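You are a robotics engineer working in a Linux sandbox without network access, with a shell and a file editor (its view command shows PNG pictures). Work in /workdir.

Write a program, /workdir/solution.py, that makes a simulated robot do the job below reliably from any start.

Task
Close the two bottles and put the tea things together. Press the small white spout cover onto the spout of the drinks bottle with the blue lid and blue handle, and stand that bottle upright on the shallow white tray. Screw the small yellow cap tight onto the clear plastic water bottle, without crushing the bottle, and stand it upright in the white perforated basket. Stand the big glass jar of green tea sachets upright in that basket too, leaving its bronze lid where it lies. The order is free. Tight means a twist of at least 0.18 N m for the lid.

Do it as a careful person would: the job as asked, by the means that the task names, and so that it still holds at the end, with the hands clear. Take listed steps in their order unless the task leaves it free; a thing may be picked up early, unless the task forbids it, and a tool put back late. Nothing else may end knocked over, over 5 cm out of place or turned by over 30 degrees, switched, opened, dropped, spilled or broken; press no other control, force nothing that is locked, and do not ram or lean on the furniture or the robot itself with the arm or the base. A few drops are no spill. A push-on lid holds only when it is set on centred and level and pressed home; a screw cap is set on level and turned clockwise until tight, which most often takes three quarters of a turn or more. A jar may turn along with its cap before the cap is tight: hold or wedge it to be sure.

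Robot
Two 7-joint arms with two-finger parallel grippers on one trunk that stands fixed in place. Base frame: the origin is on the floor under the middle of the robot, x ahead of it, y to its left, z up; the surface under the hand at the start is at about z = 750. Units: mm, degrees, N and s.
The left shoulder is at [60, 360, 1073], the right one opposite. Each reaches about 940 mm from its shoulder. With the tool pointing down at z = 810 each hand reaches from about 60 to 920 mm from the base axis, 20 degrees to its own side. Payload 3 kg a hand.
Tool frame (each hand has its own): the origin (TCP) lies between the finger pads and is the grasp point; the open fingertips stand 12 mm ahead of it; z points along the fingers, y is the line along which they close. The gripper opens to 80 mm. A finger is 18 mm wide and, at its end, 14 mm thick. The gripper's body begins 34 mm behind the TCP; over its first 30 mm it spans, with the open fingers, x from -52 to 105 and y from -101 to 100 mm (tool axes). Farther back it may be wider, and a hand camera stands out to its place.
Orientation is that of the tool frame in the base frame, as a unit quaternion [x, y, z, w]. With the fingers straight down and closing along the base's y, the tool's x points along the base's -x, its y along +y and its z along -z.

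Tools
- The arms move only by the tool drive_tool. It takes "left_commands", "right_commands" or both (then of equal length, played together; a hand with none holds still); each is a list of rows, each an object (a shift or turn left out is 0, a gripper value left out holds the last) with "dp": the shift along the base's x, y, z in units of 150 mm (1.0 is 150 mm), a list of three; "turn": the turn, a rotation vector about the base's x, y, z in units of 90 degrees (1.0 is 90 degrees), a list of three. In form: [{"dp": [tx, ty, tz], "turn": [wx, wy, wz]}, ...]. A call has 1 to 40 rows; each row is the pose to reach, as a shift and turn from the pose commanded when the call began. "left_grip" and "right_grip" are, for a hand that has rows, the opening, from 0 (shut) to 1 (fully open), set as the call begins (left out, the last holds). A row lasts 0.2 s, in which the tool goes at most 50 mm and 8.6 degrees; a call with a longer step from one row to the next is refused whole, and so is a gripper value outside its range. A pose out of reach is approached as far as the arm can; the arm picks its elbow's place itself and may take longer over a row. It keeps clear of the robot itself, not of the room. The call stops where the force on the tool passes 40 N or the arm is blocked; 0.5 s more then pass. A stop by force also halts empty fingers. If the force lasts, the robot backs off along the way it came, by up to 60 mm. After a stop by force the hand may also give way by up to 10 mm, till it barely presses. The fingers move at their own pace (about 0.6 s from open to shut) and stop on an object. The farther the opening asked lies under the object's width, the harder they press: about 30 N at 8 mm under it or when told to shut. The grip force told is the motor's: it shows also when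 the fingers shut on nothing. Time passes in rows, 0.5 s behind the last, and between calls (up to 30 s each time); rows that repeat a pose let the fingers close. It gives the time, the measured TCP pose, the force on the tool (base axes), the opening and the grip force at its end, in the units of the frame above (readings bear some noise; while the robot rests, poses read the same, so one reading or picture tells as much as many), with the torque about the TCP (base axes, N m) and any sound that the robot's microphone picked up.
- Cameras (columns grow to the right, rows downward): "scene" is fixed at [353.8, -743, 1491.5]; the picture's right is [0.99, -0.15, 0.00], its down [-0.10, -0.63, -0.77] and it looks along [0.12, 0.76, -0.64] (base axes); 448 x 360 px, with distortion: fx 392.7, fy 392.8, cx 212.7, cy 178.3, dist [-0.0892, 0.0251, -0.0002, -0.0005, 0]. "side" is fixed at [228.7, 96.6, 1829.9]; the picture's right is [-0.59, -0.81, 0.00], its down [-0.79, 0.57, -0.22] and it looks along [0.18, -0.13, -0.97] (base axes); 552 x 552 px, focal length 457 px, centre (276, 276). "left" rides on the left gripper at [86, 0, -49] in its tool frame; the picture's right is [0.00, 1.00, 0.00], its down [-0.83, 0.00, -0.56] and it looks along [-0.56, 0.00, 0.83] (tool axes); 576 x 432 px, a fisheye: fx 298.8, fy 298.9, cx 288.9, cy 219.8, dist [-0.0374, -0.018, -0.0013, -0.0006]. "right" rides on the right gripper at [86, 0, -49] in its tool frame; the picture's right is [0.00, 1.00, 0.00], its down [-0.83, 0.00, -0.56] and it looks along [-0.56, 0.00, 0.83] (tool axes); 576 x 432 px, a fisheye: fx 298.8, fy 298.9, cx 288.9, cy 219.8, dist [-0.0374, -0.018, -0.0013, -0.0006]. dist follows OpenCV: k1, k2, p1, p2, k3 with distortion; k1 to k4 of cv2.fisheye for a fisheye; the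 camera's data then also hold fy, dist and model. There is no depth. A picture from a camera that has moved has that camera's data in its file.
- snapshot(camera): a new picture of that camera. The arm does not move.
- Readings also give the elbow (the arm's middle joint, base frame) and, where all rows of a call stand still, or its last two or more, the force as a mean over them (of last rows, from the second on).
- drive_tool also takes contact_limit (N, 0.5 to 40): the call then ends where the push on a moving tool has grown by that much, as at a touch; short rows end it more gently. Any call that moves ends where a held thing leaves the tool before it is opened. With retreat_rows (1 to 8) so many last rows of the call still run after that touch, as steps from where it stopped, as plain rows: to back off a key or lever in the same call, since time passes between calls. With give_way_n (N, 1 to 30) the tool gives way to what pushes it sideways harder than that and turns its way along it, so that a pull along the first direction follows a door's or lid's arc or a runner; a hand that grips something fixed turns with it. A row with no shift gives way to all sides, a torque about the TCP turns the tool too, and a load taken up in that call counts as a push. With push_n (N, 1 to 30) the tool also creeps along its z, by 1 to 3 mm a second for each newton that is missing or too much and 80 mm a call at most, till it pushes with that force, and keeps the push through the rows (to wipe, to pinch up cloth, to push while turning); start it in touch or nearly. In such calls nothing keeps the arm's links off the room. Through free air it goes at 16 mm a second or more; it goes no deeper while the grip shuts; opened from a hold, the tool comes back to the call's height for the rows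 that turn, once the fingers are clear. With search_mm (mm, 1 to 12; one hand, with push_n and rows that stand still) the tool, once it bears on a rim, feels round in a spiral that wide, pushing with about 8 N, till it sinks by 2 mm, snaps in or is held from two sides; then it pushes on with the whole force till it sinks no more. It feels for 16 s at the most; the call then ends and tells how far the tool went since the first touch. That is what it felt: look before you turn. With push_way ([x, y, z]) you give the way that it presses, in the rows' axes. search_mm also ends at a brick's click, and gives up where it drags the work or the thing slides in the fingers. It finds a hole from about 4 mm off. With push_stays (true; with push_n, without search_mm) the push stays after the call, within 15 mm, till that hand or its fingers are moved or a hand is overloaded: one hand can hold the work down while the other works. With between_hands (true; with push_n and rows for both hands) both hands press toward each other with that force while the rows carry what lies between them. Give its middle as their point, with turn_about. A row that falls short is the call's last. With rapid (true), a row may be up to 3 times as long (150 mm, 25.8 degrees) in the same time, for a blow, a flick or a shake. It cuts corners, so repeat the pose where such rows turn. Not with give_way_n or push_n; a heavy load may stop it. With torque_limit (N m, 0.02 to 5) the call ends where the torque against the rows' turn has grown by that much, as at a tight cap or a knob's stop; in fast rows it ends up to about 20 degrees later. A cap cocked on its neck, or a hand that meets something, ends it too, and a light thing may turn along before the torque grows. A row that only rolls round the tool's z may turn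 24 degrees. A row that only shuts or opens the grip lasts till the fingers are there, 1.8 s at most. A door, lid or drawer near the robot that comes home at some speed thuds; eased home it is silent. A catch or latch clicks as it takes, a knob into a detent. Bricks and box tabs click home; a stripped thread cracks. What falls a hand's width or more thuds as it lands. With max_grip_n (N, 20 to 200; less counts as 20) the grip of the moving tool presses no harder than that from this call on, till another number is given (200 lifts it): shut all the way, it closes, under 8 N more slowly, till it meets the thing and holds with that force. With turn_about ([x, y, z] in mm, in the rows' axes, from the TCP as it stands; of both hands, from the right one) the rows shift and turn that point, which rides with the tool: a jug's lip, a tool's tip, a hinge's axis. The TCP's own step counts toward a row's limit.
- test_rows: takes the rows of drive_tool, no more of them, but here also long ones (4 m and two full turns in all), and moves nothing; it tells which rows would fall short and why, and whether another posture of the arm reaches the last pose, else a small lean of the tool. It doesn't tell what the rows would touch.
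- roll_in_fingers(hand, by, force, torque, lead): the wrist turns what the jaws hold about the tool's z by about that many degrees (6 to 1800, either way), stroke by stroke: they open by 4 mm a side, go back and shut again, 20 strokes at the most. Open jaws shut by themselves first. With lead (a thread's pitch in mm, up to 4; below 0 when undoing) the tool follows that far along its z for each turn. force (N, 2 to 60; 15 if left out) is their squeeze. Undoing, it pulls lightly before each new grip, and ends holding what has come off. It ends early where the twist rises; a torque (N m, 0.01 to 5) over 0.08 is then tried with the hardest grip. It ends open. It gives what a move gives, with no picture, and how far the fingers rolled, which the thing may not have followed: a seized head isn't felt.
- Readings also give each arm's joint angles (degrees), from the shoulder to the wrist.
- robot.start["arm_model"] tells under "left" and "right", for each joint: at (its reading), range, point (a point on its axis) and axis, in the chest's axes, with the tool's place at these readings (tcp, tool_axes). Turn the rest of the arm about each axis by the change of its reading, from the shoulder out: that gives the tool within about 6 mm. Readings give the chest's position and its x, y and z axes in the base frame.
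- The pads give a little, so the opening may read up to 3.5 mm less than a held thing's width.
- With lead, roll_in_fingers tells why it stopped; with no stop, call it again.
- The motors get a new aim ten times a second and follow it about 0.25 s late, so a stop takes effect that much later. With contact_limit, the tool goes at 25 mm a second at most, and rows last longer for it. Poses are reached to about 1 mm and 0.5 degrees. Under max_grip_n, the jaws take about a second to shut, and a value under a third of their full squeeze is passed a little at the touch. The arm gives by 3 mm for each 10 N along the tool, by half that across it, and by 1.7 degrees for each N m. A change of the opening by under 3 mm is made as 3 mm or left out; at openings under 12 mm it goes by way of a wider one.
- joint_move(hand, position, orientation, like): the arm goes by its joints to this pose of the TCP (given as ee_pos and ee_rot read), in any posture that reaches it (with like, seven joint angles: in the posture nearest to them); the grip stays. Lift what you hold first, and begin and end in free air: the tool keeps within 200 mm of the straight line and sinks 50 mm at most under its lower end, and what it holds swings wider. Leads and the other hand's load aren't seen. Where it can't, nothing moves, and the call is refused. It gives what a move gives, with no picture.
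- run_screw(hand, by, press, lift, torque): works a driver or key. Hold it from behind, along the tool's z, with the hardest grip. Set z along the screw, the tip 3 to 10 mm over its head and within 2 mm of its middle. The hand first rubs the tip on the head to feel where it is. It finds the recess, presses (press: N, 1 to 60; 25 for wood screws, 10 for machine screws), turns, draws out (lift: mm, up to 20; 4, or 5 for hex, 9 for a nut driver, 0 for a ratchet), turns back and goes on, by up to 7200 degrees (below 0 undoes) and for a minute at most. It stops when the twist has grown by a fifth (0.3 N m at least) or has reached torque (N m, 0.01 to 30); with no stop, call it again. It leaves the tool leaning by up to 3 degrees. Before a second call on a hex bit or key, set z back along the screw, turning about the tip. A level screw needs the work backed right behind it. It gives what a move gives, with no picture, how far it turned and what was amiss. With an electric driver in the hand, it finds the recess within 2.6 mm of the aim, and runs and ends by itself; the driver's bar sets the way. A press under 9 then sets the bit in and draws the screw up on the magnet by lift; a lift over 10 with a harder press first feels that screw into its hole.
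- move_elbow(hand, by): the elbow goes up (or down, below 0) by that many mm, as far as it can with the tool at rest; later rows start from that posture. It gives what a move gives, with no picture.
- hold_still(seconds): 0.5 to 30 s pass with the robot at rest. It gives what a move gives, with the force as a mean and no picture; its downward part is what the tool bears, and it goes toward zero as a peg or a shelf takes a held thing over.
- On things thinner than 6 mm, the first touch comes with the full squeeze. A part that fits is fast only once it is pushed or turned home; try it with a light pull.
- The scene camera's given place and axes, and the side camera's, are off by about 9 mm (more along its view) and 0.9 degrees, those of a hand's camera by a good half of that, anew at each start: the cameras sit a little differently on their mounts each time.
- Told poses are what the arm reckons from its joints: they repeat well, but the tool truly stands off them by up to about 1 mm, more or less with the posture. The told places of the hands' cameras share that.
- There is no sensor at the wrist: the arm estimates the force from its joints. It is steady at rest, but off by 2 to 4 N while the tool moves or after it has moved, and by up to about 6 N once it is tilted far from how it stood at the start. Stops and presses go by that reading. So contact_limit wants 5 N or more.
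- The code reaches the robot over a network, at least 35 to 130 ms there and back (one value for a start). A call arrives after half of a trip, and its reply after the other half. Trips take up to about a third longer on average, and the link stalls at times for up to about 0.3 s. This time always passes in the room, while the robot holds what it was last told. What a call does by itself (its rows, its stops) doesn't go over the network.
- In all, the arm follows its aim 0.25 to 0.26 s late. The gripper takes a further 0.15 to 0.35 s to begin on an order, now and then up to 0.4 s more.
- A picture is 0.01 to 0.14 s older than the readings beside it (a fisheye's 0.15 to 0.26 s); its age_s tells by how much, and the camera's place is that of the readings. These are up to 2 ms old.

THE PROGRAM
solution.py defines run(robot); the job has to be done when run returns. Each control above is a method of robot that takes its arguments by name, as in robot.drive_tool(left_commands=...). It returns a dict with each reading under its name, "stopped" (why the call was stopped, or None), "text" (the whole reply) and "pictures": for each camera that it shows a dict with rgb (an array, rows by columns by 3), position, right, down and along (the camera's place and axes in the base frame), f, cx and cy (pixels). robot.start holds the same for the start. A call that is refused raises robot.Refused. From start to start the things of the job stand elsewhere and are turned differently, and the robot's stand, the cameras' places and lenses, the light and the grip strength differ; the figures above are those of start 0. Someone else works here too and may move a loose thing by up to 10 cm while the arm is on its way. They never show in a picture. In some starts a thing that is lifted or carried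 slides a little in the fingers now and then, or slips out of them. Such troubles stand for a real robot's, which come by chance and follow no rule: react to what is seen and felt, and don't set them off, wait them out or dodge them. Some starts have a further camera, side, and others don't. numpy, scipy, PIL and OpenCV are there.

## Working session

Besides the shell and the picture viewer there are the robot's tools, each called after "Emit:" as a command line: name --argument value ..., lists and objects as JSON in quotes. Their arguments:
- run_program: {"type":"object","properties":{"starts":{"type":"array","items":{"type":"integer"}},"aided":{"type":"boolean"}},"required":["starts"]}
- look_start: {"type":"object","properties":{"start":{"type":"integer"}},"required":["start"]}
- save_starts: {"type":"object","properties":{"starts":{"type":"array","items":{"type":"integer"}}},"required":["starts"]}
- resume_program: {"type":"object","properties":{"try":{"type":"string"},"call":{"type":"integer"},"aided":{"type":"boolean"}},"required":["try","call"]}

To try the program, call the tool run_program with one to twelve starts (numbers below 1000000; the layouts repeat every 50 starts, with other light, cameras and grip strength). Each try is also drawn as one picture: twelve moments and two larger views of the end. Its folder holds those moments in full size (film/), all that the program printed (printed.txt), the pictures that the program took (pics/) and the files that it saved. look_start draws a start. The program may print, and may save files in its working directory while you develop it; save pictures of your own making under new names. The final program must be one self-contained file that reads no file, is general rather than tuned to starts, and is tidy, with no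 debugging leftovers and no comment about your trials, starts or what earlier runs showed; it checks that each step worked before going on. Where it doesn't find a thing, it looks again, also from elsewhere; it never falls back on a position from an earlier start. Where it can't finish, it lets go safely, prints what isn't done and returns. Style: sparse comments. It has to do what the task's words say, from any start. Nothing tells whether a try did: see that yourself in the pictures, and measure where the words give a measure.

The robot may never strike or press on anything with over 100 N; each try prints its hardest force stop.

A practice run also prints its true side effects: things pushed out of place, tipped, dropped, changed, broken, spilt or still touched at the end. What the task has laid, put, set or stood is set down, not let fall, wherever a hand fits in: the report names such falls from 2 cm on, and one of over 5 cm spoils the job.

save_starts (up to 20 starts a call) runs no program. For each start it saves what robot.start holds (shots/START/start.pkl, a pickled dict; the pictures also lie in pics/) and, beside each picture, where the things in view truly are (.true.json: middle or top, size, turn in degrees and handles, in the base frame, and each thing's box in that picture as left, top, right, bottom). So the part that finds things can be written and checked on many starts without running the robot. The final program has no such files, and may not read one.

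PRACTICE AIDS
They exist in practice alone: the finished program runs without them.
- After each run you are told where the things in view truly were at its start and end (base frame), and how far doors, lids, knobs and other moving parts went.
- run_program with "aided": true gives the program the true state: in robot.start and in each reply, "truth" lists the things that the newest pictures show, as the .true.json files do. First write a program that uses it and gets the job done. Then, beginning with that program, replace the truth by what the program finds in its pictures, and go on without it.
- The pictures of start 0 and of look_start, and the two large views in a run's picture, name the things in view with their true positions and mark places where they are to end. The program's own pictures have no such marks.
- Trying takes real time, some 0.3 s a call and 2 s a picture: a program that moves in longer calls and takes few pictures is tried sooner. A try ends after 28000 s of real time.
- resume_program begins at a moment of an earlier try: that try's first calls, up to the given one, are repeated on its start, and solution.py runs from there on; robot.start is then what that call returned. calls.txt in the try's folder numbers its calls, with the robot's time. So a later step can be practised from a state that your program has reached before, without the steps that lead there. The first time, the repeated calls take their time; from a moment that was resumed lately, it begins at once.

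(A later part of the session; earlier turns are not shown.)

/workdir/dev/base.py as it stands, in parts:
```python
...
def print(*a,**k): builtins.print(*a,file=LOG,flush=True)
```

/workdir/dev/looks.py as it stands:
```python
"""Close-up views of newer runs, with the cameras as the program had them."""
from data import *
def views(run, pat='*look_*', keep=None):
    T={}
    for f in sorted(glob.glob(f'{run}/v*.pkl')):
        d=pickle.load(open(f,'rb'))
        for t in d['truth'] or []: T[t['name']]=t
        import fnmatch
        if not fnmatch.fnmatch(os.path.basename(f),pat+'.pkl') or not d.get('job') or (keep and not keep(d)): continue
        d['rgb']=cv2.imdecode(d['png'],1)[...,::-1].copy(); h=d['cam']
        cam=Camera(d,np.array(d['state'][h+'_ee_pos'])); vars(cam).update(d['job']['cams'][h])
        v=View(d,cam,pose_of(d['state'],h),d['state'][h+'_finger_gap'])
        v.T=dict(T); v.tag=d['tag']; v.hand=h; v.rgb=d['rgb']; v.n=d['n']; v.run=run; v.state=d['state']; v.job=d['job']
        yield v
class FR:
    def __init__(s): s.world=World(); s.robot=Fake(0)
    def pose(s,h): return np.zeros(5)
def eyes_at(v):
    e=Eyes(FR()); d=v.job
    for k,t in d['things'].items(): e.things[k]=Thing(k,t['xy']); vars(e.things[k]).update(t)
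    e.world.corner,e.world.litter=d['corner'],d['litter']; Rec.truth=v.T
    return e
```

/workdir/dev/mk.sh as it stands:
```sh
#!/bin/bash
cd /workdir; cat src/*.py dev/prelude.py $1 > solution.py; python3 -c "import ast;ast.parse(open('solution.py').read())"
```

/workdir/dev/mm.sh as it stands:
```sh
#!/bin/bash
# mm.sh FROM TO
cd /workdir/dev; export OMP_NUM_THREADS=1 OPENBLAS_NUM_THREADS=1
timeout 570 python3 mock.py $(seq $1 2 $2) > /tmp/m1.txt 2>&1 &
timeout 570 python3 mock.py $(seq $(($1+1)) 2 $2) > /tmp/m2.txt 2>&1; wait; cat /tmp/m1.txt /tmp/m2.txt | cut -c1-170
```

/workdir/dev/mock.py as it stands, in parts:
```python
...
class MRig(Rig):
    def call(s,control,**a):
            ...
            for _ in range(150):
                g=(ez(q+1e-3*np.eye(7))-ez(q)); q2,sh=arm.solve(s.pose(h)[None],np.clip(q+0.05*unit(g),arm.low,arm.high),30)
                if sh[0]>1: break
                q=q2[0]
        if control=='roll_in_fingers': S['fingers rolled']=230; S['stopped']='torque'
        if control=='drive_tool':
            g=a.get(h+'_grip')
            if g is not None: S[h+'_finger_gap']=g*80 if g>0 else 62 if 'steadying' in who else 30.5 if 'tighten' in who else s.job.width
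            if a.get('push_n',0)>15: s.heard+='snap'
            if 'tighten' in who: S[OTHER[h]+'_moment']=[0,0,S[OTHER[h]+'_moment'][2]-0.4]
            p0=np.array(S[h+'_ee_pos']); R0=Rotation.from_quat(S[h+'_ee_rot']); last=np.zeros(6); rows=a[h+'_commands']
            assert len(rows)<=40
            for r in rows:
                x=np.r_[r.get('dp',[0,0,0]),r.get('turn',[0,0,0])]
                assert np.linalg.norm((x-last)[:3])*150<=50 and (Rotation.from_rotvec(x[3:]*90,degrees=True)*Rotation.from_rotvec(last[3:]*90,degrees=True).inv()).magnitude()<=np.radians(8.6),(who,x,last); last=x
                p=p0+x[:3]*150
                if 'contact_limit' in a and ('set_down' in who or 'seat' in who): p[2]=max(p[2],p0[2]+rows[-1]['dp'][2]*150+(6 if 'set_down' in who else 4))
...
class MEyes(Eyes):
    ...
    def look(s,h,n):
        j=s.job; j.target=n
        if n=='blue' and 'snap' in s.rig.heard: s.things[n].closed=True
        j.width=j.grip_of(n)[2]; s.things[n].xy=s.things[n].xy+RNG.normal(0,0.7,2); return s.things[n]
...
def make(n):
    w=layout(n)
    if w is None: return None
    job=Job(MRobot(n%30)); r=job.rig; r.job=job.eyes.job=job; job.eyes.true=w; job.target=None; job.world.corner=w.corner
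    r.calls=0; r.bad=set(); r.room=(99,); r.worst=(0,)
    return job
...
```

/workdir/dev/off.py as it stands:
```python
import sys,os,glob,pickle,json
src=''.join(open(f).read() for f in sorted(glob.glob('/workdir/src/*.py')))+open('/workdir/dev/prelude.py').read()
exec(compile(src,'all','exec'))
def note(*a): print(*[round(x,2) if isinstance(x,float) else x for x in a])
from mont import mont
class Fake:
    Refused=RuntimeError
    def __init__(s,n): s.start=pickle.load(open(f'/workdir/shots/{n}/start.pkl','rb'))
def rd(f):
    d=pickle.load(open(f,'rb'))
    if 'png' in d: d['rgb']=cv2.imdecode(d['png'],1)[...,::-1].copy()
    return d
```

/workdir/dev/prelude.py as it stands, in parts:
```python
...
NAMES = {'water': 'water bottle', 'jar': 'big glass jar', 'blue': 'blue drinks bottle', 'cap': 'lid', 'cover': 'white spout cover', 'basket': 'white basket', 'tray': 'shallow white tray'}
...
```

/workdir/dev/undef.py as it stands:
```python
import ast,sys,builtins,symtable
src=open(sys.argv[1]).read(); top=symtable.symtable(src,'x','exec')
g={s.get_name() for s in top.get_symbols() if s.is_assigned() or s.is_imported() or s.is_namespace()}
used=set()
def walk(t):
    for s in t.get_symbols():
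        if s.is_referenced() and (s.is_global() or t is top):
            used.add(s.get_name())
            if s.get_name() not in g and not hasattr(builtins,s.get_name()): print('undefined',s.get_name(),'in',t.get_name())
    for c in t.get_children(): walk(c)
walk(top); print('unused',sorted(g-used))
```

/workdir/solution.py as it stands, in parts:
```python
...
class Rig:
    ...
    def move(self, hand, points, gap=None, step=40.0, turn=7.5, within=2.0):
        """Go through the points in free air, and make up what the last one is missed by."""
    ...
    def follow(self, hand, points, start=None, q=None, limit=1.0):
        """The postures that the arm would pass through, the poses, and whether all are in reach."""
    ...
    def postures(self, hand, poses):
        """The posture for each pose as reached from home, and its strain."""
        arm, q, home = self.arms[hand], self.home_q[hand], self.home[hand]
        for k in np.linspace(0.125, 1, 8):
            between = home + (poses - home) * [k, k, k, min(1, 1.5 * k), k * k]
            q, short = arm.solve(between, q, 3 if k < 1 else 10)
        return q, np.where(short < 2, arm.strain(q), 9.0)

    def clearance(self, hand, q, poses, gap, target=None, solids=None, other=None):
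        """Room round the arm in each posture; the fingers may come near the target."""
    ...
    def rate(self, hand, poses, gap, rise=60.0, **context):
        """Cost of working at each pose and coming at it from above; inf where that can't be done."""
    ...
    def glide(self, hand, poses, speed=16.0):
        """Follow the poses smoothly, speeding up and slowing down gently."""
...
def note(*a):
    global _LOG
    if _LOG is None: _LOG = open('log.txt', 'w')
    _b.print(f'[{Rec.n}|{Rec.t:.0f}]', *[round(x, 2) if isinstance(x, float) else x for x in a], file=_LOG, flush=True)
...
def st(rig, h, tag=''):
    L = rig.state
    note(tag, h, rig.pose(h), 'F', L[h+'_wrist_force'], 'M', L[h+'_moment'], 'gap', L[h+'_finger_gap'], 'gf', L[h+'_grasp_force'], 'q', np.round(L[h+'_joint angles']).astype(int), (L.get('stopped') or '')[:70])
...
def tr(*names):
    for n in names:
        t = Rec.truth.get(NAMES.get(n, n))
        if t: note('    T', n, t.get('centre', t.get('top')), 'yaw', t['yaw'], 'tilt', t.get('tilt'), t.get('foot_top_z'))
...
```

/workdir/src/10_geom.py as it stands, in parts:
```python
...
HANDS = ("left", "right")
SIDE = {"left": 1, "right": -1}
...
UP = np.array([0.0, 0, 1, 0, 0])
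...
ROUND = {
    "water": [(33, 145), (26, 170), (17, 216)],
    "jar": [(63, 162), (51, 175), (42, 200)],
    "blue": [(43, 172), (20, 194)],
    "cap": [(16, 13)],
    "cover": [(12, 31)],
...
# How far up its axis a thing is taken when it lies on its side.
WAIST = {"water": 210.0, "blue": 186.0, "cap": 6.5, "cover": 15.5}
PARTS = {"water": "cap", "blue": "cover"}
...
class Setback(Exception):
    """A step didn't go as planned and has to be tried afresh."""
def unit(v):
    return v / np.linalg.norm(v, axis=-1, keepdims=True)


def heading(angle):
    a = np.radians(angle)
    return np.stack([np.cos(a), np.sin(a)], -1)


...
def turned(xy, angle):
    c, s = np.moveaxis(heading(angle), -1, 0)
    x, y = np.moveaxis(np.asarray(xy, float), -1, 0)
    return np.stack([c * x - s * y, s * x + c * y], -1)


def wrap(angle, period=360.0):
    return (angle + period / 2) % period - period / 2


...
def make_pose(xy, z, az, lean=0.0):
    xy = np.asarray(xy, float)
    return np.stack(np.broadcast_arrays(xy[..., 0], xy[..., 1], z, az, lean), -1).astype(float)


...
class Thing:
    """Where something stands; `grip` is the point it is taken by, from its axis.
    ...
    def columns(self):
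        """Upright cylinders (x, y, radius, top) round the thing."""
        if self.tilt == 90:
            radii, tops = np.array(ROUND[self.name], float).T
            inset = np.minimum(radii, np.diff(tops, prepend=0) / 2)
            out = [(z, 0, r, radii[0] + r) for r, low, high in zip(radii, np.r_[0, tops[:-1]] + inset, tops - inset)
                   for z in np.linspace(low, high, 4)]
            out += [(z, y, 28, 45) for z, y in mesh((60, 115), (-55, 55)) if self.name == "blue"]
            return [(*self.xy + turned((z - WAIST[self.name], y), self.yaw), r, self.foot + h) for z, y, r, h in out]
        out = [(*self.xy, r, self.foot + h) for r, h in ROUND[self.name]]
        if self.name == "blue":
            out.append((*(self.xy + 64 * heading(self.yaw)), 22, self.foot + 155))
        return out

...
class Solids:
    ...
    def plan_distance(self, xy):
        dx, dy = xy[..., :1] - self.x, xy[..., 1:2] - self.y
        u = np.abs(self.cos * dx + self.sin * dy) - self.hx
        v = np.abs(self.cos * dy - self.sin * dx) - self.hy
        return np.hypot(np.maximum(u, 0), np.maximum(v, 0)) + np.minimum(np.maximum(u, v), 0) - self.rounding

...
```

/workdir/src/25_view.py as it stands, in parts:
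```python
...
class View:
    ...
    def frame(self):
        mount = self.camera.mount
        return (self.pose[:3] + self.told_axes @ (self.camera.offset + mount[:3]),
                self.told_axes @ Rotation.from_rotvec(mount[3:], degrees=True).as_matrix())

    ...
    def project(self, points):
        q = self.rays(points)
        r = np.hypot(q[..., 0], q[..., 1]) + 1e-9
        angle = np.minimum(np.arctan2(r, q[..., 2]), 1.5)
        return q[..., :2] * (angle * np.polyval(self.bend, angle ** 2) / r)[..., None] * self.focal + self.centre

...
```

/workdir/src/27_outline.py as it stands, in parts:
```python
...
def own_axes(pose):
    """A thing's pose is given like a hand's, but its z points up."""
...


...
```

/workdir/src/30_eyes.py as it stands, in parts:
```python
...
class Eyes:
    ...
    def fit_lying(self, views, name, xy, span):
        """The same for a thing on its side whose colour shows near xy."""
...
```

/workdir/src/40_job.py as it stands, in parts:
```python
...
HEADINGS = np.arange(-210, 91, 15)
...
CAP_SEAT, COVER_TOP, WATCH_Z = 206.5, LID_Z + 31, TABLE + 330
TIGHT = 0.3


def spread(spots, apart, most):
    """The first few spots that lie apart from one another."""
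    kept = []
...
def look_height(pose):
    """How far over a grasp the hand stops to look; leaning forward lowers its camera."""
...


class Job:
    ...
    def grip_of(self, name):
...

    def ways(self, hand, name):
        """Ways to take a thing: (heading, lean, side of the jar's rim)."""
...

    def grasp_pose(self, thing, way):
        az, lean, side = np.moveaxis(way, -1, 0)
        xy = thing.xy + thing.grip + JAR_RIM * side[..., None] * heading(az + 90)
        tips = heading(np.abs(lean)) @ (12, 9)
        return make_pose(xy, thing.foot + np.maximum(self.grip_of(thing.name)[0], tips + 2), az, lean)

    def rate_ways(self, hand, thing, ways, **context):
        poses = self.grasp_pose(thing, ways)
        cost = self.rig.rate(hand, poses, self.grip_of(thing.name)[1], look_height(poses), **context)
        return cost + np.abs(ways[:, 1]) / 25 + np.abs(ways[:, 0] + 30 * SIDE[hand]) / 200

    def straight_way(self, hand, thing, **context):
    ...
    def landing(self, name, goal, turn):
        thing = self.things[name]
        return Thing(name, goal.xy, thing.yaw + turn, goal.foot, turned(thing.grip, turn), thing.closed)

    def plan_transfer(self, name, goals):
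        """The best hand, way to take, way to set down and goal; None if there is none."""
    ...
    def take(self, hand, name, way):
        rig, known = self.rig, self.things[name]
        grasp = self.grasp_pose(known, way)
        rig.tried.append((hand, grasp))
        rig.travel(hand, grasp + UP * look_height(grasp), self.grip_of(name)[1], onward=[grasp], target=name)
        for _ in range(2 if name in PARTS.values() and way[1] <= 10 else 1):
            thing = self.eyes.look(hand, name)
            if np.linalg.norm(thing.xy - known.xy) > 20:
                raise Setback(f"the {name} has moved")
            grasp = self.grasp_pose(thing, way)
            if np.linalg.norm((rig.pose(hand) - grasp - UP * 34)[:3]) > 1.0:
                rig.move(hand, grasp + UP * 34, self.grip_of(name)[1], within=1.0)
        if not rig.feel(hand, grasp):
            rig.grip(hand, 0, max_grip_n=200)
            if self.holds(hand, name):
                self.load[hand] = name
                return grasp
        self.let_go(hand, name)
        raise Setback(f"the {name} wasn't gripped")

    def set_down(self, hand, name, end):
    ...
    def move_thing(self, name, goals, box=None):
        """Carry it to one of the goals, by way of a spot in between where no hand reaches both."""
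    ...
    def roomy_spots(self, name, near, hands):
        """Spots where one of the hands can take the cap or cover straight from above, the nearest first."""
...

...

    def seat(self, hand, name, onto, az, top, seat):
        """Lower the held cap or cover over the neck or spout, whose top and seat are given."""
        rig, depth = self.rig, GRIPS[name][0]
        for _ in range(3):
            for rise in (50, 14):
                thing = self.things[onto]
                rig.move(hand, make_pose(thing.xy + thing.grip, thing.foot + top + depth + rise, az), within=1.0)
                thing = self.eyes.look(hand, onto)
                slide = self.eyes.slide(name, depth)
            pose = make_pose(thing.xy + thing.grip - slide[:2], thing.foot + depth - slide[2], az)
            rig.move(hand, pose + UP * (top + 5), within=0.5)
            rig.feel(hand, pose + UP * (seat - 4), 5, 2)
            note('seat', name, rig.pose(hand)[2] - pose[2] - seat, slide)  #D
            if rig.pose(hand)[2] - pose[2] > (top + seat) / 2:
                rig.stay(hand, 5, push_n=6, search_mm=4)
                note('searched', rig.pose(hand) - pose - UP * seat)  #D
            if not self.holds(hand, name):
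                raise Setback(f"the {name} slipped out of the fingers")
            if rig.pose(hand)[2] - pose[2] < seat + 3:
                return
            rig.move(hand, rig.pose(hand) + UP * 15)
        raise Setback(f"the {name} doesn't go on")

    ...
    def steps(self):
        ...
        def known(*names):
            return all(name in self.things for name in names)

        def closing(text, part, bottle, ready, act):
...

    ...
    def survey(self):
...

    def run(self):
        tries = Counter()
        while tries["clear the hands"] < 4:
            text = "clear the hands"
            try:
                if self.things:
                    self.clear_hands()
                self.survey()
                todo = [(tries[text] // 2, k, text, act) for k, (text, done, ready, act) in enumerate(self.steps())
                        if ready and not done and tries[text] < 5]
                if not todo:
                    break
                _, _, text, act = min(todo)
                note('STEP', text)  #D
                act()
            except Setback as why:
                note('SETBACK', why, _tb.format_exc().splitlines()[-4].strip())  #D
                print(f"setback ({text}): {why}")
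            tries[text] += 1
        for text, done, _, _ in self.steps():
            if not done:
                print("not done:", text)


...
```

```bash
cd /workdir && python3 - <<'E'
import re
p='src/40_job.py'; s=open(p).read()
def rep(a,b,n=1):
    global s
    assert s.count(a)==n,(a,s.count(a)); s=s.replace(a,b)
rep('''TIGHT = 0.3
''','''TIGHT = 0.3
# The hand's first and last lean in turning over a fallen cap or cover, and a fallen bottle.
PART_TURNS = [(-46, 30), (30, -46)]
BOTTLE_TURNS = [(-60, 30), (-45, 45), (-30, 60), (40, -50), (30, -60)]
''')
rep('''        tips = heading(np.abs(lean)) @ (12, 9)
        return make_pose(xy, thing.foot + np.maximum(self.grip_of(thing.name)[0], tips + 2), az, lean)
''','''        height, tips = self.grip_of(thing.name)[0], heading(np.abs(lean)) @ (12, 9)
        if thing.tilt == 90:
            height, az = ROUND[thing.name][0][0], az - wrap(az - thing.yaw, 180)
        elif thing.tilt:
            height = WAIST[thing.name]
        return make_pose(xy, thing.foot + np.maximum(height, tips + 2), az, lean)
''')
rep('''        return cost + np.abs(ways[:, 1]) / 25 + np.abs(ways[:, 0] + 30 * SIDE[hand]) / 200
''','''        cost[np.abs(poses[:, 3] - ways[:, 0]) > 8] = np.inf
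        return cost + np.abs(ways[:, 1]) / 25 + np.abs(ways[:, 0] + 30 * SIDE[hand]) / 200
''')
rep('''turned(thing.grip, turn), thing.closed)
''','''turned(thing.grip, turn), thing.closed, thing.tilt)
''')
rep('''            if np.linalg.norm(thing.xy - known.xy) > 20:
                raise Setback(f"the {name} has moved")
''','''            if np.linalg.norm(thing.xy - known.xy) > 20 or thing.tilt != known.tilt:
                raise Setback(f"the {name} has moved or turned over")
''')
rep('''    def seat(self, hand,''','''    def tipping(self, thing, way, last, shift):
        """The poses that turn a fallen thing over on its lower edge, shifting the hand toward its foot."""
        start, leans = self.grasp_pose(thing, way), np.linspace(way[1], last, 13)
        cos, sin = heading(np.abs(leans - way[1])).T
        height = WAIST[thing.name] if thing.tilt == 90 else ROUND[thing.name][0][0]
        z = np.maximum((start[2] - thing.foot) * cos + height * sin, heading(np.abs(leans)) @ (12, 9) + 2)
        return make_pose(start[:2] - shift * (1 - cos[:, None]) * heading(thing.yaw), thing.foot + z, start[3], leans)

    def plan_tipping(self, thing):
        """The best hand, way, last lean and shift for turning the thing over; None if there is none."""
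        rig, name, options = self.rig, thing.name, []
        solids, gap = self.world.solids([name]), self.grip_of(name)[1]
        turns, shifts = (BOTTLE_TURNS, (30, 90, 150)) if name in PARTS else (PART_TURNS, (0,))
        for hand in HANDS:
            plans = [(hand, np.array([az, first, 0]), last, shift)
                     for az in HEADINGS * SIDE[hand] for first, last in turns for shift in shifts
                     if thing.tilt == 180 or abs(wrap(az + 180 * (last < first) - thing.yaw)) < 8]
            if plans:
                paths = np.array([self.tipping(thing, *plan[1:]) for plan in plans])
                cost = sum(rig.rate(hand, poses, gap, look_height(poses), solids=solids)
                           for poses in (paths[:, 0], paths[:, -1]))
                options += [option for option in zip(cost, plans, paths) if option[0] < np.inf]
        for _, plan, path in sorted(options, key=lambda option: option[0]):
            q, poses, ok = rig.follow(plan[0], path[1:], path[0], rig.postures(plan[0], path[:1])[0][0])
            if ok and rig.clearance(plan[0], q, poses, gap, solids=solids).min() > 6:
                return plan
        return None

    def stand_up(self, name):
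        """Give a fallen thing a quarter turn toward upright, or first carry it to where there is room for that."""
        rig, thing = self.rig, self.things[name]
        plan = self.plan_tipping(thing)
        note('tipping', name, thing.xy, thing.tilt, thing.yaw, plan)  #D
        if plan is None:
            goals = [] if name in PARTS else self.roomy_spots(name, thing.xy, HANDS)
            goals = (goal for goal in goals if self.plan_tipping(self.landing(name, goal, 0)))
            return self.move_thing(name, list(islice(goals, 4)))
        hand, way, last, shift = plan
        self.take(hand, name, way)
        path = self.tipping(self.things[name], way, last, shift)
        rig.glide(hand, path + UP * 5, 10)
        st(rig, hand, 'tipped'); tr(name)  #D
        end = path[-1]
        self.things[name] = Thing(name, end[:2], end[3] + 180 * (last < way[1]), thing.foot,
                                  closed=thing.closed, tilt=thing.tilt - 90)
        self.set_down(hand, name, end)
        rig.move(hand, end + UP * look_height(end))
        self.eyes.look(hand, name)

    def seat(self, hand,''')
rep('''            return all(name in self.things for name in names)
''','''            return all(name in self.things and not self.things[name].tilt for name in names)

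        def fallen(name):
            return f"stand up the fallen {name}", False, True, lambda: self.stand_up(name)
''')
rep('''        return [
            closing("screw''','''        return [
            *(fallen(name) for name, thing in self.things.items() if thing.tilt),
            closing("screw''')
rep('tries[text] < 5]','tries[text] < 7]')
open(p,'w').write(s)
p='src/10_geom.py'; s=open(p).read()
rep('"blue": 186.0, "cap": 6.5','"blue": 188.0, "cap": 6.5')
open(p,'w').write(s)
p='dev/mock.py'; s=open(p).read()
rep("if n=='blue' and 'snap' in s.rig.heard: s.things[n].closed=True","if n=='blue' and 'press_cover' in [f.function for f in inspect.stack(0)[1:2]]: s.things[n].closed=True")
rep("if a.get('push_n',0)>15","if a.get('push_n',0)>15")
open(p,'w').write(s)
E
dev/mk.sh dev/empty.py && python3 dev/undef.py solution.py; dev/mm.sh 0 5
```

```text
unused ['_time', 'load_job', 'run']
0 calls 164 room 13 grip take fetch | drift 79 set_down transfer move_thing  19s
2 calls 165 room 19 feel take fetch | drift 58 set_down transfer move_thing  19s
4 calls 167 room 19 feel take fetch | drift 53 let_go set_down transfer  19s
1 calls 167 room 16 grip take fetch | drift 45 set_down transfer move_thing  21s
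3 calls 166 room 18 feel take fetch | drift 38 screw_cap run <module>  23s
5 calls 163 room 24 feel take transfer | drift 18 seat screw_cap run {('short', 'steadying', '__enter__')} 18s
```

```bash
cd /workdir/dev && cat > p4.py <<'E'
from mock import *
rng=np.random.default_rng(1); R=Counter(); t0=time.time()
for n in range(0,30,2):
    job=make(n)
    if job is None: continue
    job.survey()
    for name,tilt in (('blue',90),('water',90),('cap',180),('cap',90),('cover',90),('cover',180)):
        old=job.things[name]; S=job.world.solids([name])
        for k in range(4):
            for _ in range(3000):
                if name in PARTS:
                    box=job.things['tray' if name=='blue' else 'basket']; foot=old.xy+(box.xy-old.xy)*rng.uniform(0,1)+rng.normal(0,40,2); yaw=rng.uniform(-180,180)
                    t=Thing(name,foot+(WAIST[name]+30)*heading(yaw),yaw,closed=name=='water',tilt=90)
                else: t=Thing(name,old.xy+rng.normal(0,110,2),rng.uniform(-180,180),tilt=tilt)
                c=np.array(t.columns())
                if (S.plan_distance(c[:,:2]).min(-1)-c[:,2]).min()>0 and c[:,0].min()>job.world.corner[0]+20 and c[:,1].max()<job.world.corner[1]-20: break
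            else: continue
            job.things[name]=t; plan=job.plan_tipping(t); how='tip' if plan else 'no'
            if not plan and name not in PARTS:
                goals=list(islice((g for g in job.roomy_spots(name,t.xy,HANDS) if job.plan_tipping(job.landing(name,g,0))),4))
                how='nogoal' if not goals else 'move' if job.plan_transfer(name,goals) else 'no'
            R[name,tilt,how]+=1
            if name=='blue': print(n,t.xy.round(),round(t.yaw),plan)
            job.things[name]=old
for k in sorted(R): print(k,R[k])
print(time.time()-t0)
E
OMP_NUM_THREADS=1 timeout 560 python3 p4.py
```

```text
0 [ 707. -295.] -48 None
0 [ 757. -296.] -42 None
0 [ 714. -252.] -36 ('right', array([150,  30,   0]), -60, 150)
0 [471. 418.] 62 None
2 [470. 219.] 96 ('left', array([-90,  30,   0]), -60, 30)
2 [318.  28.] -132 None
2 [297. 155.] 154 ('right', array([150, -60,   0]), 30, 30)
2 [555. 128.] -8 ('right', array([165,  30,   0]), -60, 30)
4 [ 835. -295.] -20 None
4 [ 744. -363.] -63 None
4 [ 772. -379.] -65 None
4 [ 778. -389.] -86 None
6 [441.  96.] 150 ('right', array([150, -45,   0]), 45, 30)
6 [619. -43.] 90 None
6 [ 612. -333.] -110 None
6 [ 752. -269.] -57 ('right', array([120,  30,   0]), -60, 150)
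8 [394.  26.] -165 ('left', array([-165,  -60,    0]), 30, 30)
8 [430. -22.] -158 None
8 [414.  16.] -125 None
8 [576.  84.] -92 ('left', array([-90, -30,   0]), 60, 30)
10 [ 609. -276.] -102 None
10 [ 805. -288.] -68 None
10 [ 700. -139.] -50 None
10 [ 832. -292.] -34 None
12 [ 554. -102.] 175 None
12 [494.  30.] 160 ('right', array([165, -60,   0]), 30, 30)
12 [ 778. -234.] -87 None
12 [ 618. -253.] -113 None
14 [ 646. -184.] -102 None
14 [ 653. -190.] -98 None
14 [509. -33.] 167 ('right', array([165, -45,   0]), 45, 30)
14 [ 611. -296.] -129 None
16 [ 705. -318.] -58 None
16 [ 749. -332.] -42 ('right', array([135,  30,   0]), -60, 30)
16 [ 755. -393.] -75 None
16 [ 567. -382.] -117 None
18 [ 631. -224.] -61 ('right', array([120,  30,   0]), -60, 150)
18 [ 653. -261.] -57 ('right', array([120,  30,   0]), -60, 30)
18 [ 572. -223.] -73 None
18 [470.  30.] 127 ('right', array([135, -45,   0]), 45, 30)
20 [ 682. -323.] -55 None
20 [ 665. -339.] -88 None
20 [ 718. -301.] -58 ('right', array([120,  30,   0]), -60, 30)
20 [ 611. -362.] -112 None
22 [ 653. -304.] -60 None
22 [372.  17.] -98 None
22 [446.  29.] -102 None
22 [ 764. -310.] -36 None
24 [ 637. -257.] -60 None
24 [ 685. -240.] -42 None
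24 [325. 428.] 91 None
24 [ 589. -245.] -88 None
26 [741. 133.] 27 None
26 [270.  -9.] -174 None
26 [293. -30.] -126 None
26 [274.  57.] 165 ('right', array([165, -45,   0]), 45, 30)
28 [ 891. -245.] -25 None
28 [ 865. -206.] -16 None
28 [ 744. -219.] -32 ('right', array([150,  30,   0]), -60, 150)
28 [ 759. -229.] -29 ('right', array([150,  30,   0]), -60, 150)
('blue', 90, 'no') 42
('blue', 90, 'tip') 18
('cap', 90, 'move') 20
('cap', 90, 'no') 21
('cap', 90, 'nogoal') 18
('cap', 90, 'tip') 1
('cap', 180, 'move') 42
('cap', 180, 'no') 13
('cap', 180, 'tip') 5
('cover', 90, 'move') 25
('cover', 90, 'no') 9
('cover', 90, 'nogoal') 16
('cover', 90, 'tip') 10
('cover', 180, 'move') 29
('cover', 180, 'no') 9
('cover', 180, 'nogoal') 8
('cover', 180, 'tip') 14
('water', 90, 'no') 46
('water', 90, 'tip') 14
466.34496307373047
```

```bash
cd /workdir/dev && cat > p5.py <<'E'
from mock import *
rng=np.random.default_rng(1); R=Counter(); t0=time.time()
for n in range(0,30,2):
    job=make(n)
    if job is None: continue
    job.survey(); rig=job.rig
    for name,tilt in (('blue',90),):
        old=job.things[name]; S=job.world.solids([name])
        for k in range(5):
            for _ in range(3000):
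                box=job.things['tray' if name=='blue' else 'basket']; foot=old.xy+(box.xy-old.xy)*rng.uniform(0,1)+rng.normal(0,40,2); yaw=rng.uniform(-180,180)
                t=Thing(name,foot+(WAIST[name]+30)*heading(yaw),yaw,closed=name=='water',tilt=90)
                c=np.array(t.columns())
                if (S.plan_distance(c[:,:2]).min(-1)-c[:,2]).min()>0 and c[:,0].min()>job.world.corner[0]+20 and c[:,1].max()<job.world.corner[1]-20: break
            else: continue
            job.things[name]=t; out=''
            anyok=False
            for hand in HANDS:
                for az in HEADINGS*SIDE[hand]:
                    for rev in (0,1):
                        if abs(wrap(az+180*rev-yaw))<8:
                            leans=np.array([30,40]) if rev else np.array([-30,-45,-60])
                            P=job.grasp_pose(t,np.c_[az+0*leans,leans,0*leans])
                            q,sn=rig.postures(hand,P); room=rig.clearance(hand,q,P,40,solids=S); c=rig.rate(hand,P,40,look_height(P),solids=S)
                            out+=f' {hand[0]}{az}:'+''.join('Y' if x<np.inf else 's' if s_>=0.9 else 'c' if r<=10 else 'a' for x,s_,r in zip(c,sn,room)); anyok|=np.isfinite(c).any()
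            print(n,t.xy.round(),round(t.yaw),out,'OK' if job.plan_tipping(t) else ''); R[anyok]+=1
            job.things[name]=old
print(R)
E
OMP_NUM_THREADS=1 timeout 560 python3 p5.py
```

```text
0 [ 707. -295.] -48  l-45:sss r135:cc r-45:ccc 
0 [ 757. -296.] -42  l-45:sss r135:cs r-45:css 
0 [ 714. -252.] -36  l-210:ss l-30:sss r150:Yc r-30:Ycs OK
0 [471. 418.] 62  l-120:cc l60:ccc r60:sss 
0 [ 705. -323.] -58  l-60:sss r120:cc r-60:ccc 
2 [ 660. -314.] -68  l-75:sss r105:cc r-75:ccc 
2 [320.   8.] -103  l-105:ccc l75:ss r75:cc 
2 [314. 123.] 157  l-210:Yss l-30:ss r150:YYY r-30:ss OK
2 [287. 148.] 148  l-210:sss l-30:ss r150:YYY r-30:ss OK
2 [463.  34.] -53  l-60:ccc r120:cc r-60:ccc 
4 [ 688. -362.] -115  l-120:sss l60:ss r60:cc 
4 [ 670. -350.] -102  l-105:sss l75:ss r75:cc 
4 [ 835. -295.] -20  l-195:ss l-15:sss r165:ss r-15:sss 
4 [ 744. -363.] -63  l-60:sss r120:cc r-60:ccs 
4 [ 772. -379.] -65  l-60:sss r120:cc r-60:ccs 
6 [ 746. -278.] -56  l-60:sss r120:YY r-60:Ycs OK
6 [569. -40.] 116  l-60:YY r120:YYY r-60:ss OK
6 [533. -27.] -108  l-105:YYY l75:ss r75:YY OK
6 [598. -16.] -73  l-75:ccs r105:cc r-75:ccc 
6 [436. -84.] -150  l-150:YYY l30:ss r210:sss r30:ss OK
8 [388.  90.] -163  l-165:YYY l15:ss r195:YYY r15:ss OK
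8 [466. 104.] -162  l-165:YYY l15:ss r195:YYY r15:Ys OK
8 [377.  46.] 174  l-180:YYY l0:ss r180:YYY r0:ss OK
8 [572. -18.] -75  l-75:ccs r105:cc r-75:ccc 
8 [569. -22.] -76  l-75:ccs r105:cc r-75:ccc 
10 [ 812. -330.] -63  l-60:sss r120:ss r-60:sss 
10 [ 706. -313.] -76  l-75:sss r105:cc r-75:ccc 
10 [647. -48.] 113  l-60:Yc r120:YYc r-60:ss OK
10 [ 621. -170.] -100  l-105:sss l75:ss r75:cc 
10 [ 569. -104.] 140  l-45:cc r135:ccc r-45:ss 
12 [596.   0.] 126  l-60:YY r120:YYY r-60:ss OK
12 [404. 223.] 178  l-180:YYa l0:ss r180:YYY r0:ss OK
12 [526. -40.] -164  l-165:ccc l15:ss r195:ccc r15:cs 
12 [ 583. -182.] -111  l-105:sss l75:ss r75:cc 
12 [890. 207.] 7  l-180:ss l-165:ss l0:sss l15:sss r195:ss r180:ss r15:sss r0:sss 
14 [ 700. -299.] -102  l-105:sss l75:ss r75:cc 
14 [443.   1.] -145  l-150:YYY l30:ss r210:Yss r30:Ys OK
14 [ 532. -143.] -147  l-150:ccc l30:ss r210:sss r30:cs 
14 [498. -57.] 172  l-195:YYY l-180:YYY l-15:Ys l0:Ys r180:YYY r165:YYY r0:ss r-15:ss OK
14 [460.  75.] 152  l-210:sss l-30:ss r150:YYY r-30:ss OK
16 [ 540. -306.] -164  l-165:ccc l15:cc r195:sss r15:ss 
16 [ 596. -275.] -102  l-105:sss l75:ss r75:cc 
16 [ 538. -330.] -134  l-135:sss l45:ss r45:cc 
16 [ 565. -312.] -125  l-120:sss l60:ss r60:cc 
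16 [ 656. -302.] -59  l-60:sss r120:cc r-60:Ycc 
18 [ 635. -184.] -35  l-210:ss l-30:sss r150:cY r-30:cYY OK
18 [ 595. -205.] -71  l-75:sss r105:YY r-75:Ycc OK
18 [322. -68.] -169  l-165:ccc l15:ss r195:ccc r15:cs 
18 [ 506. -192.] 162  l-195:ccc l-15:cc r165:ccc r-15:ss 
18 [ 465. -115.] -73  l-75:ccs r105:cc r-75:ccc 
20 [ 543. -327.] -130  l-135:sss l45:ss r45:cc 
20 [ 690. -372.] -88  l-90:sss l90:ss r90:cc r-90:ccc 
20 [ 583. -298.] -117  l-120:sss l60:ss r60:cc 
20 [ 743. -349.] -60  l-60:sss r120:cc r-60:ccs 
20 [ 770. -344.] -56  l-60:sss r120:cc r-60:css 
22 [494.  48.] -69  l-75:Ycc r105:Yc r-75:Ycc OK
22 [385. 184.] 147  l-210:sss l-30:ss r150:YYc r-30:ss OK
22 [461.  12.] -88  l-90:ccc l90:ss r90:cc r-90:ccc 
22 [363.  21.] -138  l-135:ccc l45:ss r45:ss 
22 [343. 151.] 155  l-210:sss l-30:ss r150:YYY r-30:ss OK
24 [349. 408.] 76  l-105:YY l75:YYY r75:sss 
24 [ 522. -274.] -112  l-105:sss l75:ss r75:cc 
24 [447. 362.] 50  l-135:cc l45:ccc r45:sss 
24 [455. 423.] 66  l-120:cc l60:ccc r60:sss 
24 [313. 411.] 83  l-105:sY l-90:sY l75:aYY l90:aYY r90:sss r75:sss r-90:ss 
26 [329. 114.] 148  l-210:sss l-30:ss r150:YYY r-30:ss OK
26 [286. -52.] -147  l-150:ccc l30:ss r210:css r30:ss 
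26 [283. -47.] -130  l-135:ccc l45:ss r45:ss 
26 [248. -31.] -150  l-150:ccc l30:ss r210:css r30:ss 
26 [ 698. -310.] -47  l-45:sss r135:cc r-45:ccc 
28 [622. 306.] 72  l-105:Yc l75:Ycc r75:sss OK
28 [ 683. -259.] -65  l-60:sss r120:cc r-60:ccc 
28 [ 807. -249.] -45  l-45:sss r135:ss r-45:sss 
28 [ 595. -219.] -100  l-105:sss l75:ss r75:cc 
28 [ 835. -229.] -26  l-210:ss l-30:sss r150:ss r-30:sss 
Counter({np.False_: 49, np.True_: 26})
```

```bash
cd /workdir/dev && cat mont.py | head -20; ls ../runs/022*/*near_blue* ../runs/022*/*near_water*; cat > v1.py <<'E'
from looks import *
ims=[]
for run in sorted(glob.glob('/workdir/runs/022_start*')):
    for v in views(run,'*near_blue'):
        ims.append(v.rgb[...,::-1]); print(run[-7:],v.n,v.pose,v.T[NAMES['blue']],v.T['blue bottle lid'])
ims=ims[:6]
cv2.imwrite('/workdir/view/nb.png',np.vstack([np.hstack(ims[:3]),np.hstack(ims[3:6])]))
E
python3 v1.py | cut -c1-420
```

```text
import sys,cv2,numpy as np,os
def mont(files,out,cols=3,scale=1.0,labels=None):
    ims=[]
    for i,f in enumerate(files):
        im=cv2.imread(f) if isinstance(f,str) else f
        if im is None: im=np.zeros((100,100,3),np.uint8)
        im=cv2.resize(im,None,fx=scale,fy=scale,interpolation=cv2.INTER_CUBIC if scale>1 else cv2.INTER_AREA)
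        l=labels[i] if labels else (f[-28:] if isinstance(f,str) else '')
        cv2.putText(im,l,(3,14),0,0.45,(0,255,255),1)
        ims.append(im)
    h=max(i.shape[0] for i in ims);w=max(i.shape[1] for i in ims)
    rows=(len(ims)+cols-1)//cols
    M=np.zeros((rows*h,cols*w,3),np.uint8)
    for k,i in enumerate(ims):
        r,c=divmod(k,cols);M[r*h:r*h+i.shape[0],c*w:c*w+i.shape[1]]=i
    cv2.imwrite(out,M)
if __name__=='__main__':
    mont(sys.argv[4:],sys.argv[1],int(sys.argv[2]),float(sys.argv[3]))
../runs/022_start53/v411_right_near_blue.pkl
../runs/022_start53/v414_right_near_blue.pkl
../runs/022_start53/v416_right_near_blue.pkl
../runs/022_start53/v418_right_near_blue.pkl
../runs/022_start55/v338_right_near_water.pkl
../runs/022_start55/v340_right_near_water.pkl
../runs/022_start55/v342_right_near_water.pkl
../runs/022_start55/v344_right_near_water.pkl
../runs/022_start58/v420_right_near_water.pkl
../runs/022_start58/v422_right_near_water.pkl
../runs/022_start58/v424_right_near_water.pkl
../runs/022_start58/v426_right_near_water.pkl
../runs/022_start70/v384_right_near_blue.pkl
../runs/022_start70/v387_right_near_blue.pkl
../runs/022_start70/v389_right_near_blue.pkl
../runs/022_start70/v391_right_near_blue.pkl
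start53 411 [602.5    1.4  890.2  150.66 -44.93] {'name': 'blue drinks bottle', 'centre': [603.0, 3.0, 782.0], 'size': [124.0, 82.0, 162.0], 'yaw': 74.0, 'tilt': 88, 'foot_top_z': [713.0, 851.0], 'handles': [[632.0, 36.0, 760.0]]} {'name': 'blue bottle lid', 'centre': [684.0, -36.0, 796.0], 'size': [89.0, 91.0, 46.0], 'yaw': 74.0, 'tilt': 88, 'foot_top_z': [733.0, 858.0]}
start53 414 [602.9    4.1  890.4  -13.45 -19.86] {'name': 'blue drinks bottle', 'centre': [603.0, 3.0, 782.0], 'size': [124.0, 82.0, 162.0], 'yaw': 74.0, 'tilt': 88, 'foot_top_z': [713.0, 851.0], 'handles': [[632.0, 36.0, 760.0]]} {'name': 'blue bottle lid', 'centre': [684.0, -36.0, 796.0], 'size': [89.0, 91.0, 46.0], 'yaw': 74.0, 'tilt': 88, 'foot_top_z': [733.0, 858.0]}
start53 416 [602.5    2.8  920.   133.94 -44.91] {'name': 'blue drinks bottle', 'centre': [603.0, 3.0, 782.0], 'size': [124.0, 82.0, 162.0], 'yaw': 74.0, 'tilt': 88, 'foot_top_z': [713.0, 851.0], 'handles': [[632.0, 36.0, 760.0]]} {'name': 'blue bottle lid', 'centre': [684.0, -36.0, 796.0], 'size': [89.0, 91.0, 46.0], 'yaw': 74.0, 'tilt': 88, 'foot_top_z': [733.0, 858.0]}
start53 418 [602.9    2.9  919.5  100.7  -45.11] {'name': 'blue drinks bottle', 'centre': [603.0, 3.0, 782.0], 'size': [124.0, 82.0, 162.0], 'yaw': 74.0, 'tilt': 88, 'foot_top_z': [713.0, 851.0], 'handles': [[632.0, 36.0, 760.0]]} {'name': 'blue bottle lid', 'centre': [684.0, -36.0, 796.0], 'size': [89.0, 91.0, 46.0], 'yaw': 74.0, 'tilt': 88, 'foot_top_z': [733.0, 858.0]}
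start70 384 [619.6  -32.2  919.4  159.44 -20.11] {'name': 'blue drinks bottle', 'centre': [620.0, -32.0, 782.0], 'size': [124.0, 82.0, 162.0], 'yaw': -59.0, 'tilt': 88, 'foot_top_z': [712.0, 851.0], 'handles': [[656.0, -56.0, 759.0]]} {'name': 'blue bottle lid', 'centre': [688.0, 28.0, 794.0], 'size': [89.0, 91.0, 46.0], 'yaw': -59.0, 'tilt': 88, 'foot_top_z': [731.0, 857.0]}
start70 387 [620.3  -32.2  889.8   -2.86  -0.  ] {'name': 'blue drinks bottle', 'centre': [620.0, -32.0, 782.0], 'size': [124.0, 82.0, 162.0], 'yaw': -59.0, 'tilt': 88, 'foot_top_z': [712.0, 851.0], 'handles': [[656.0, -56.0, 759.0]]} {'name': 'blue bottle lid', 'centre': [688.0, 28.0, 794.0], 'size': [89.0, 91.0, 46.0], 'yaw': -59.0, 'tilt': 88, 'foot_top_z': [731.0, 857.0]}
start70 389 [619.6  -32.2  920.3   84.73   0.17] {'name': 'blue drinks bottle', 'centre': [620.0, -32.0, 782.0], 'size': [124.0, 82.0, 162.0], 'yaw': -59.0, 'tilt': 88, 'foot_top_z': [712.0, 851.0], 'handles': [[656.0, -56.0, 759.0]]} {'name': 'blue bottle lid', 'centre': [688.0, 28.0, 794.0], 'size': [89.0, 91.0, 46.0], 'yaw': -59.0, 'tilt': 88, 'foot_top_z': [731.0, 857.0]}
start70 391 [620.2  -31.7  919.2  127.02  -0.15] {'name': 'blue drinks bottle', 'centre': [620.0, -32.0, 782.0], 'size': [124.0, 82.0, 162.0], 'yaw': -59.0, 'tilt': 88, 'foot_top_z': [712.0, 851.0], 'handles': [[656.0, -56.0, 759.0]]} {'name': 'blue bottle lid', 'centre': [688.0, 28.0, 794.0], 'size': [89.0, 91.0, 46.0], 'yaw': -59.0, 'tilt': 88, 'foot_top_z': [731.0, 857.0]}
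```

View /workdir/view/nb.png

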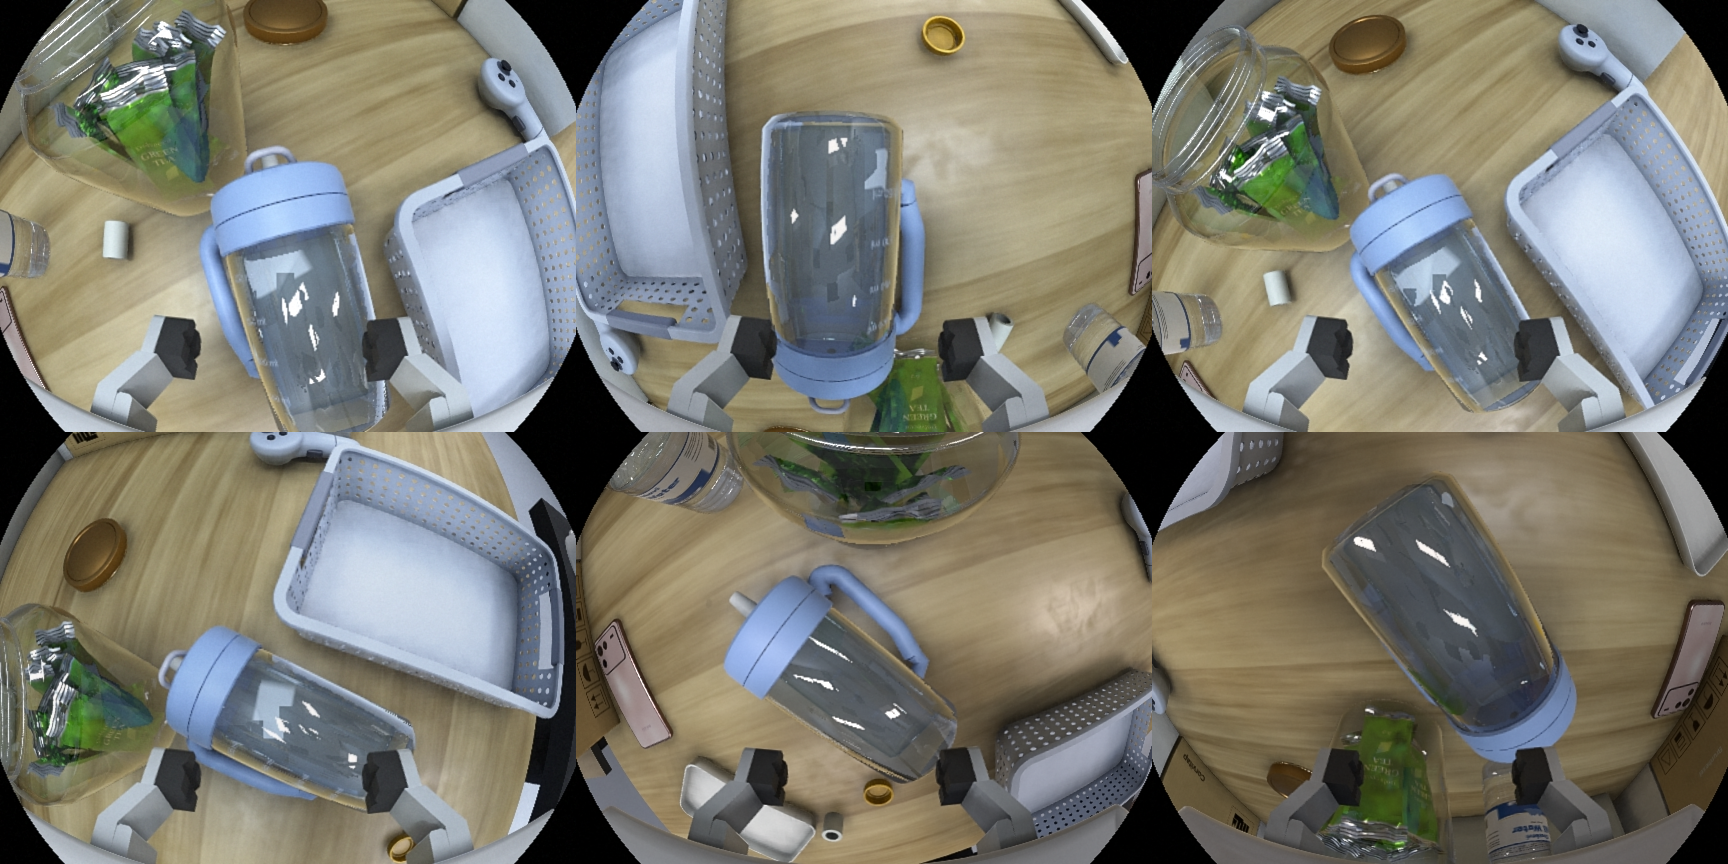

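```bash
cd /workdir/dev && cat > v2.py <<'E'
from looks import *
import off; off.note=lambda *a:None
ims=[]
for run in sorted(glob.glob('/workdir/runs/022_start*')):
    for v in views(run,'*near_blue'):
        e=eyes_at(v); e.things.pop('blue',None); L=np.array(v.T['blue bottle lid']['centre'][:2])
        t,s=e.fit_lying([v],'blue',L,15); p=t.pose(); A=own_axes(p)
        print(run[-7:],v.n,t.xy,t.yaw,round(s,2))
        # lay the view on the plane through the axis that faces the eye
        eye=(v.frame()[0]-p[:3])@A; n=unit(np.r_[eye[:2],0]); w=np.cross([0,0,1],n)
        u,z=np.meshgrid(np.arange(-70,70,0.4),np.arange(205,-15,-0.4)-188)
        P=p[:3]+(u[...,None]*w+z[...,None]*[0,0,1])@A.T
        im=cv2.remap(v.rgb[...,::-1].copy(),np.float32(v.project(P)),None,cv2.INTER_CUBIC); d=np.hypot(*eye[:2])
        for r,c in ((38,(0,0,255)),(41,(0,255,0))):
            k=r*d/np.sqrt(d*d-r*r)
            for sg in (-1,1):
                for y in range(0,550,12): cv2.circle(im,(int((sg*k+70)/0.4),y),1,c,-1)
        ims.append(im)
cv2.imwrite('/workdir/view/nb.png',np.hstack([ims[i] for i in (0,1,3,4,5)]))
E
python3 v2.py
```

```text
start53 411 [700.43 -41.91] 345.0 1.96
start53 414 [704.56 -41.63] 345.0 1.95
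start53 416 [700.04 -41.98] 344.6875 1.99
start53 418 [710.2  -45.91] 343.75 1.36
start70 384 [700.93  37.43] 31.25 2.01
start70 387 [705.87  36.44] 29.375 1.67
start70 389 [702.93  41.86] 32.1875 1.78
start70 391 [701.88  40.09] 31.875 1.86
```

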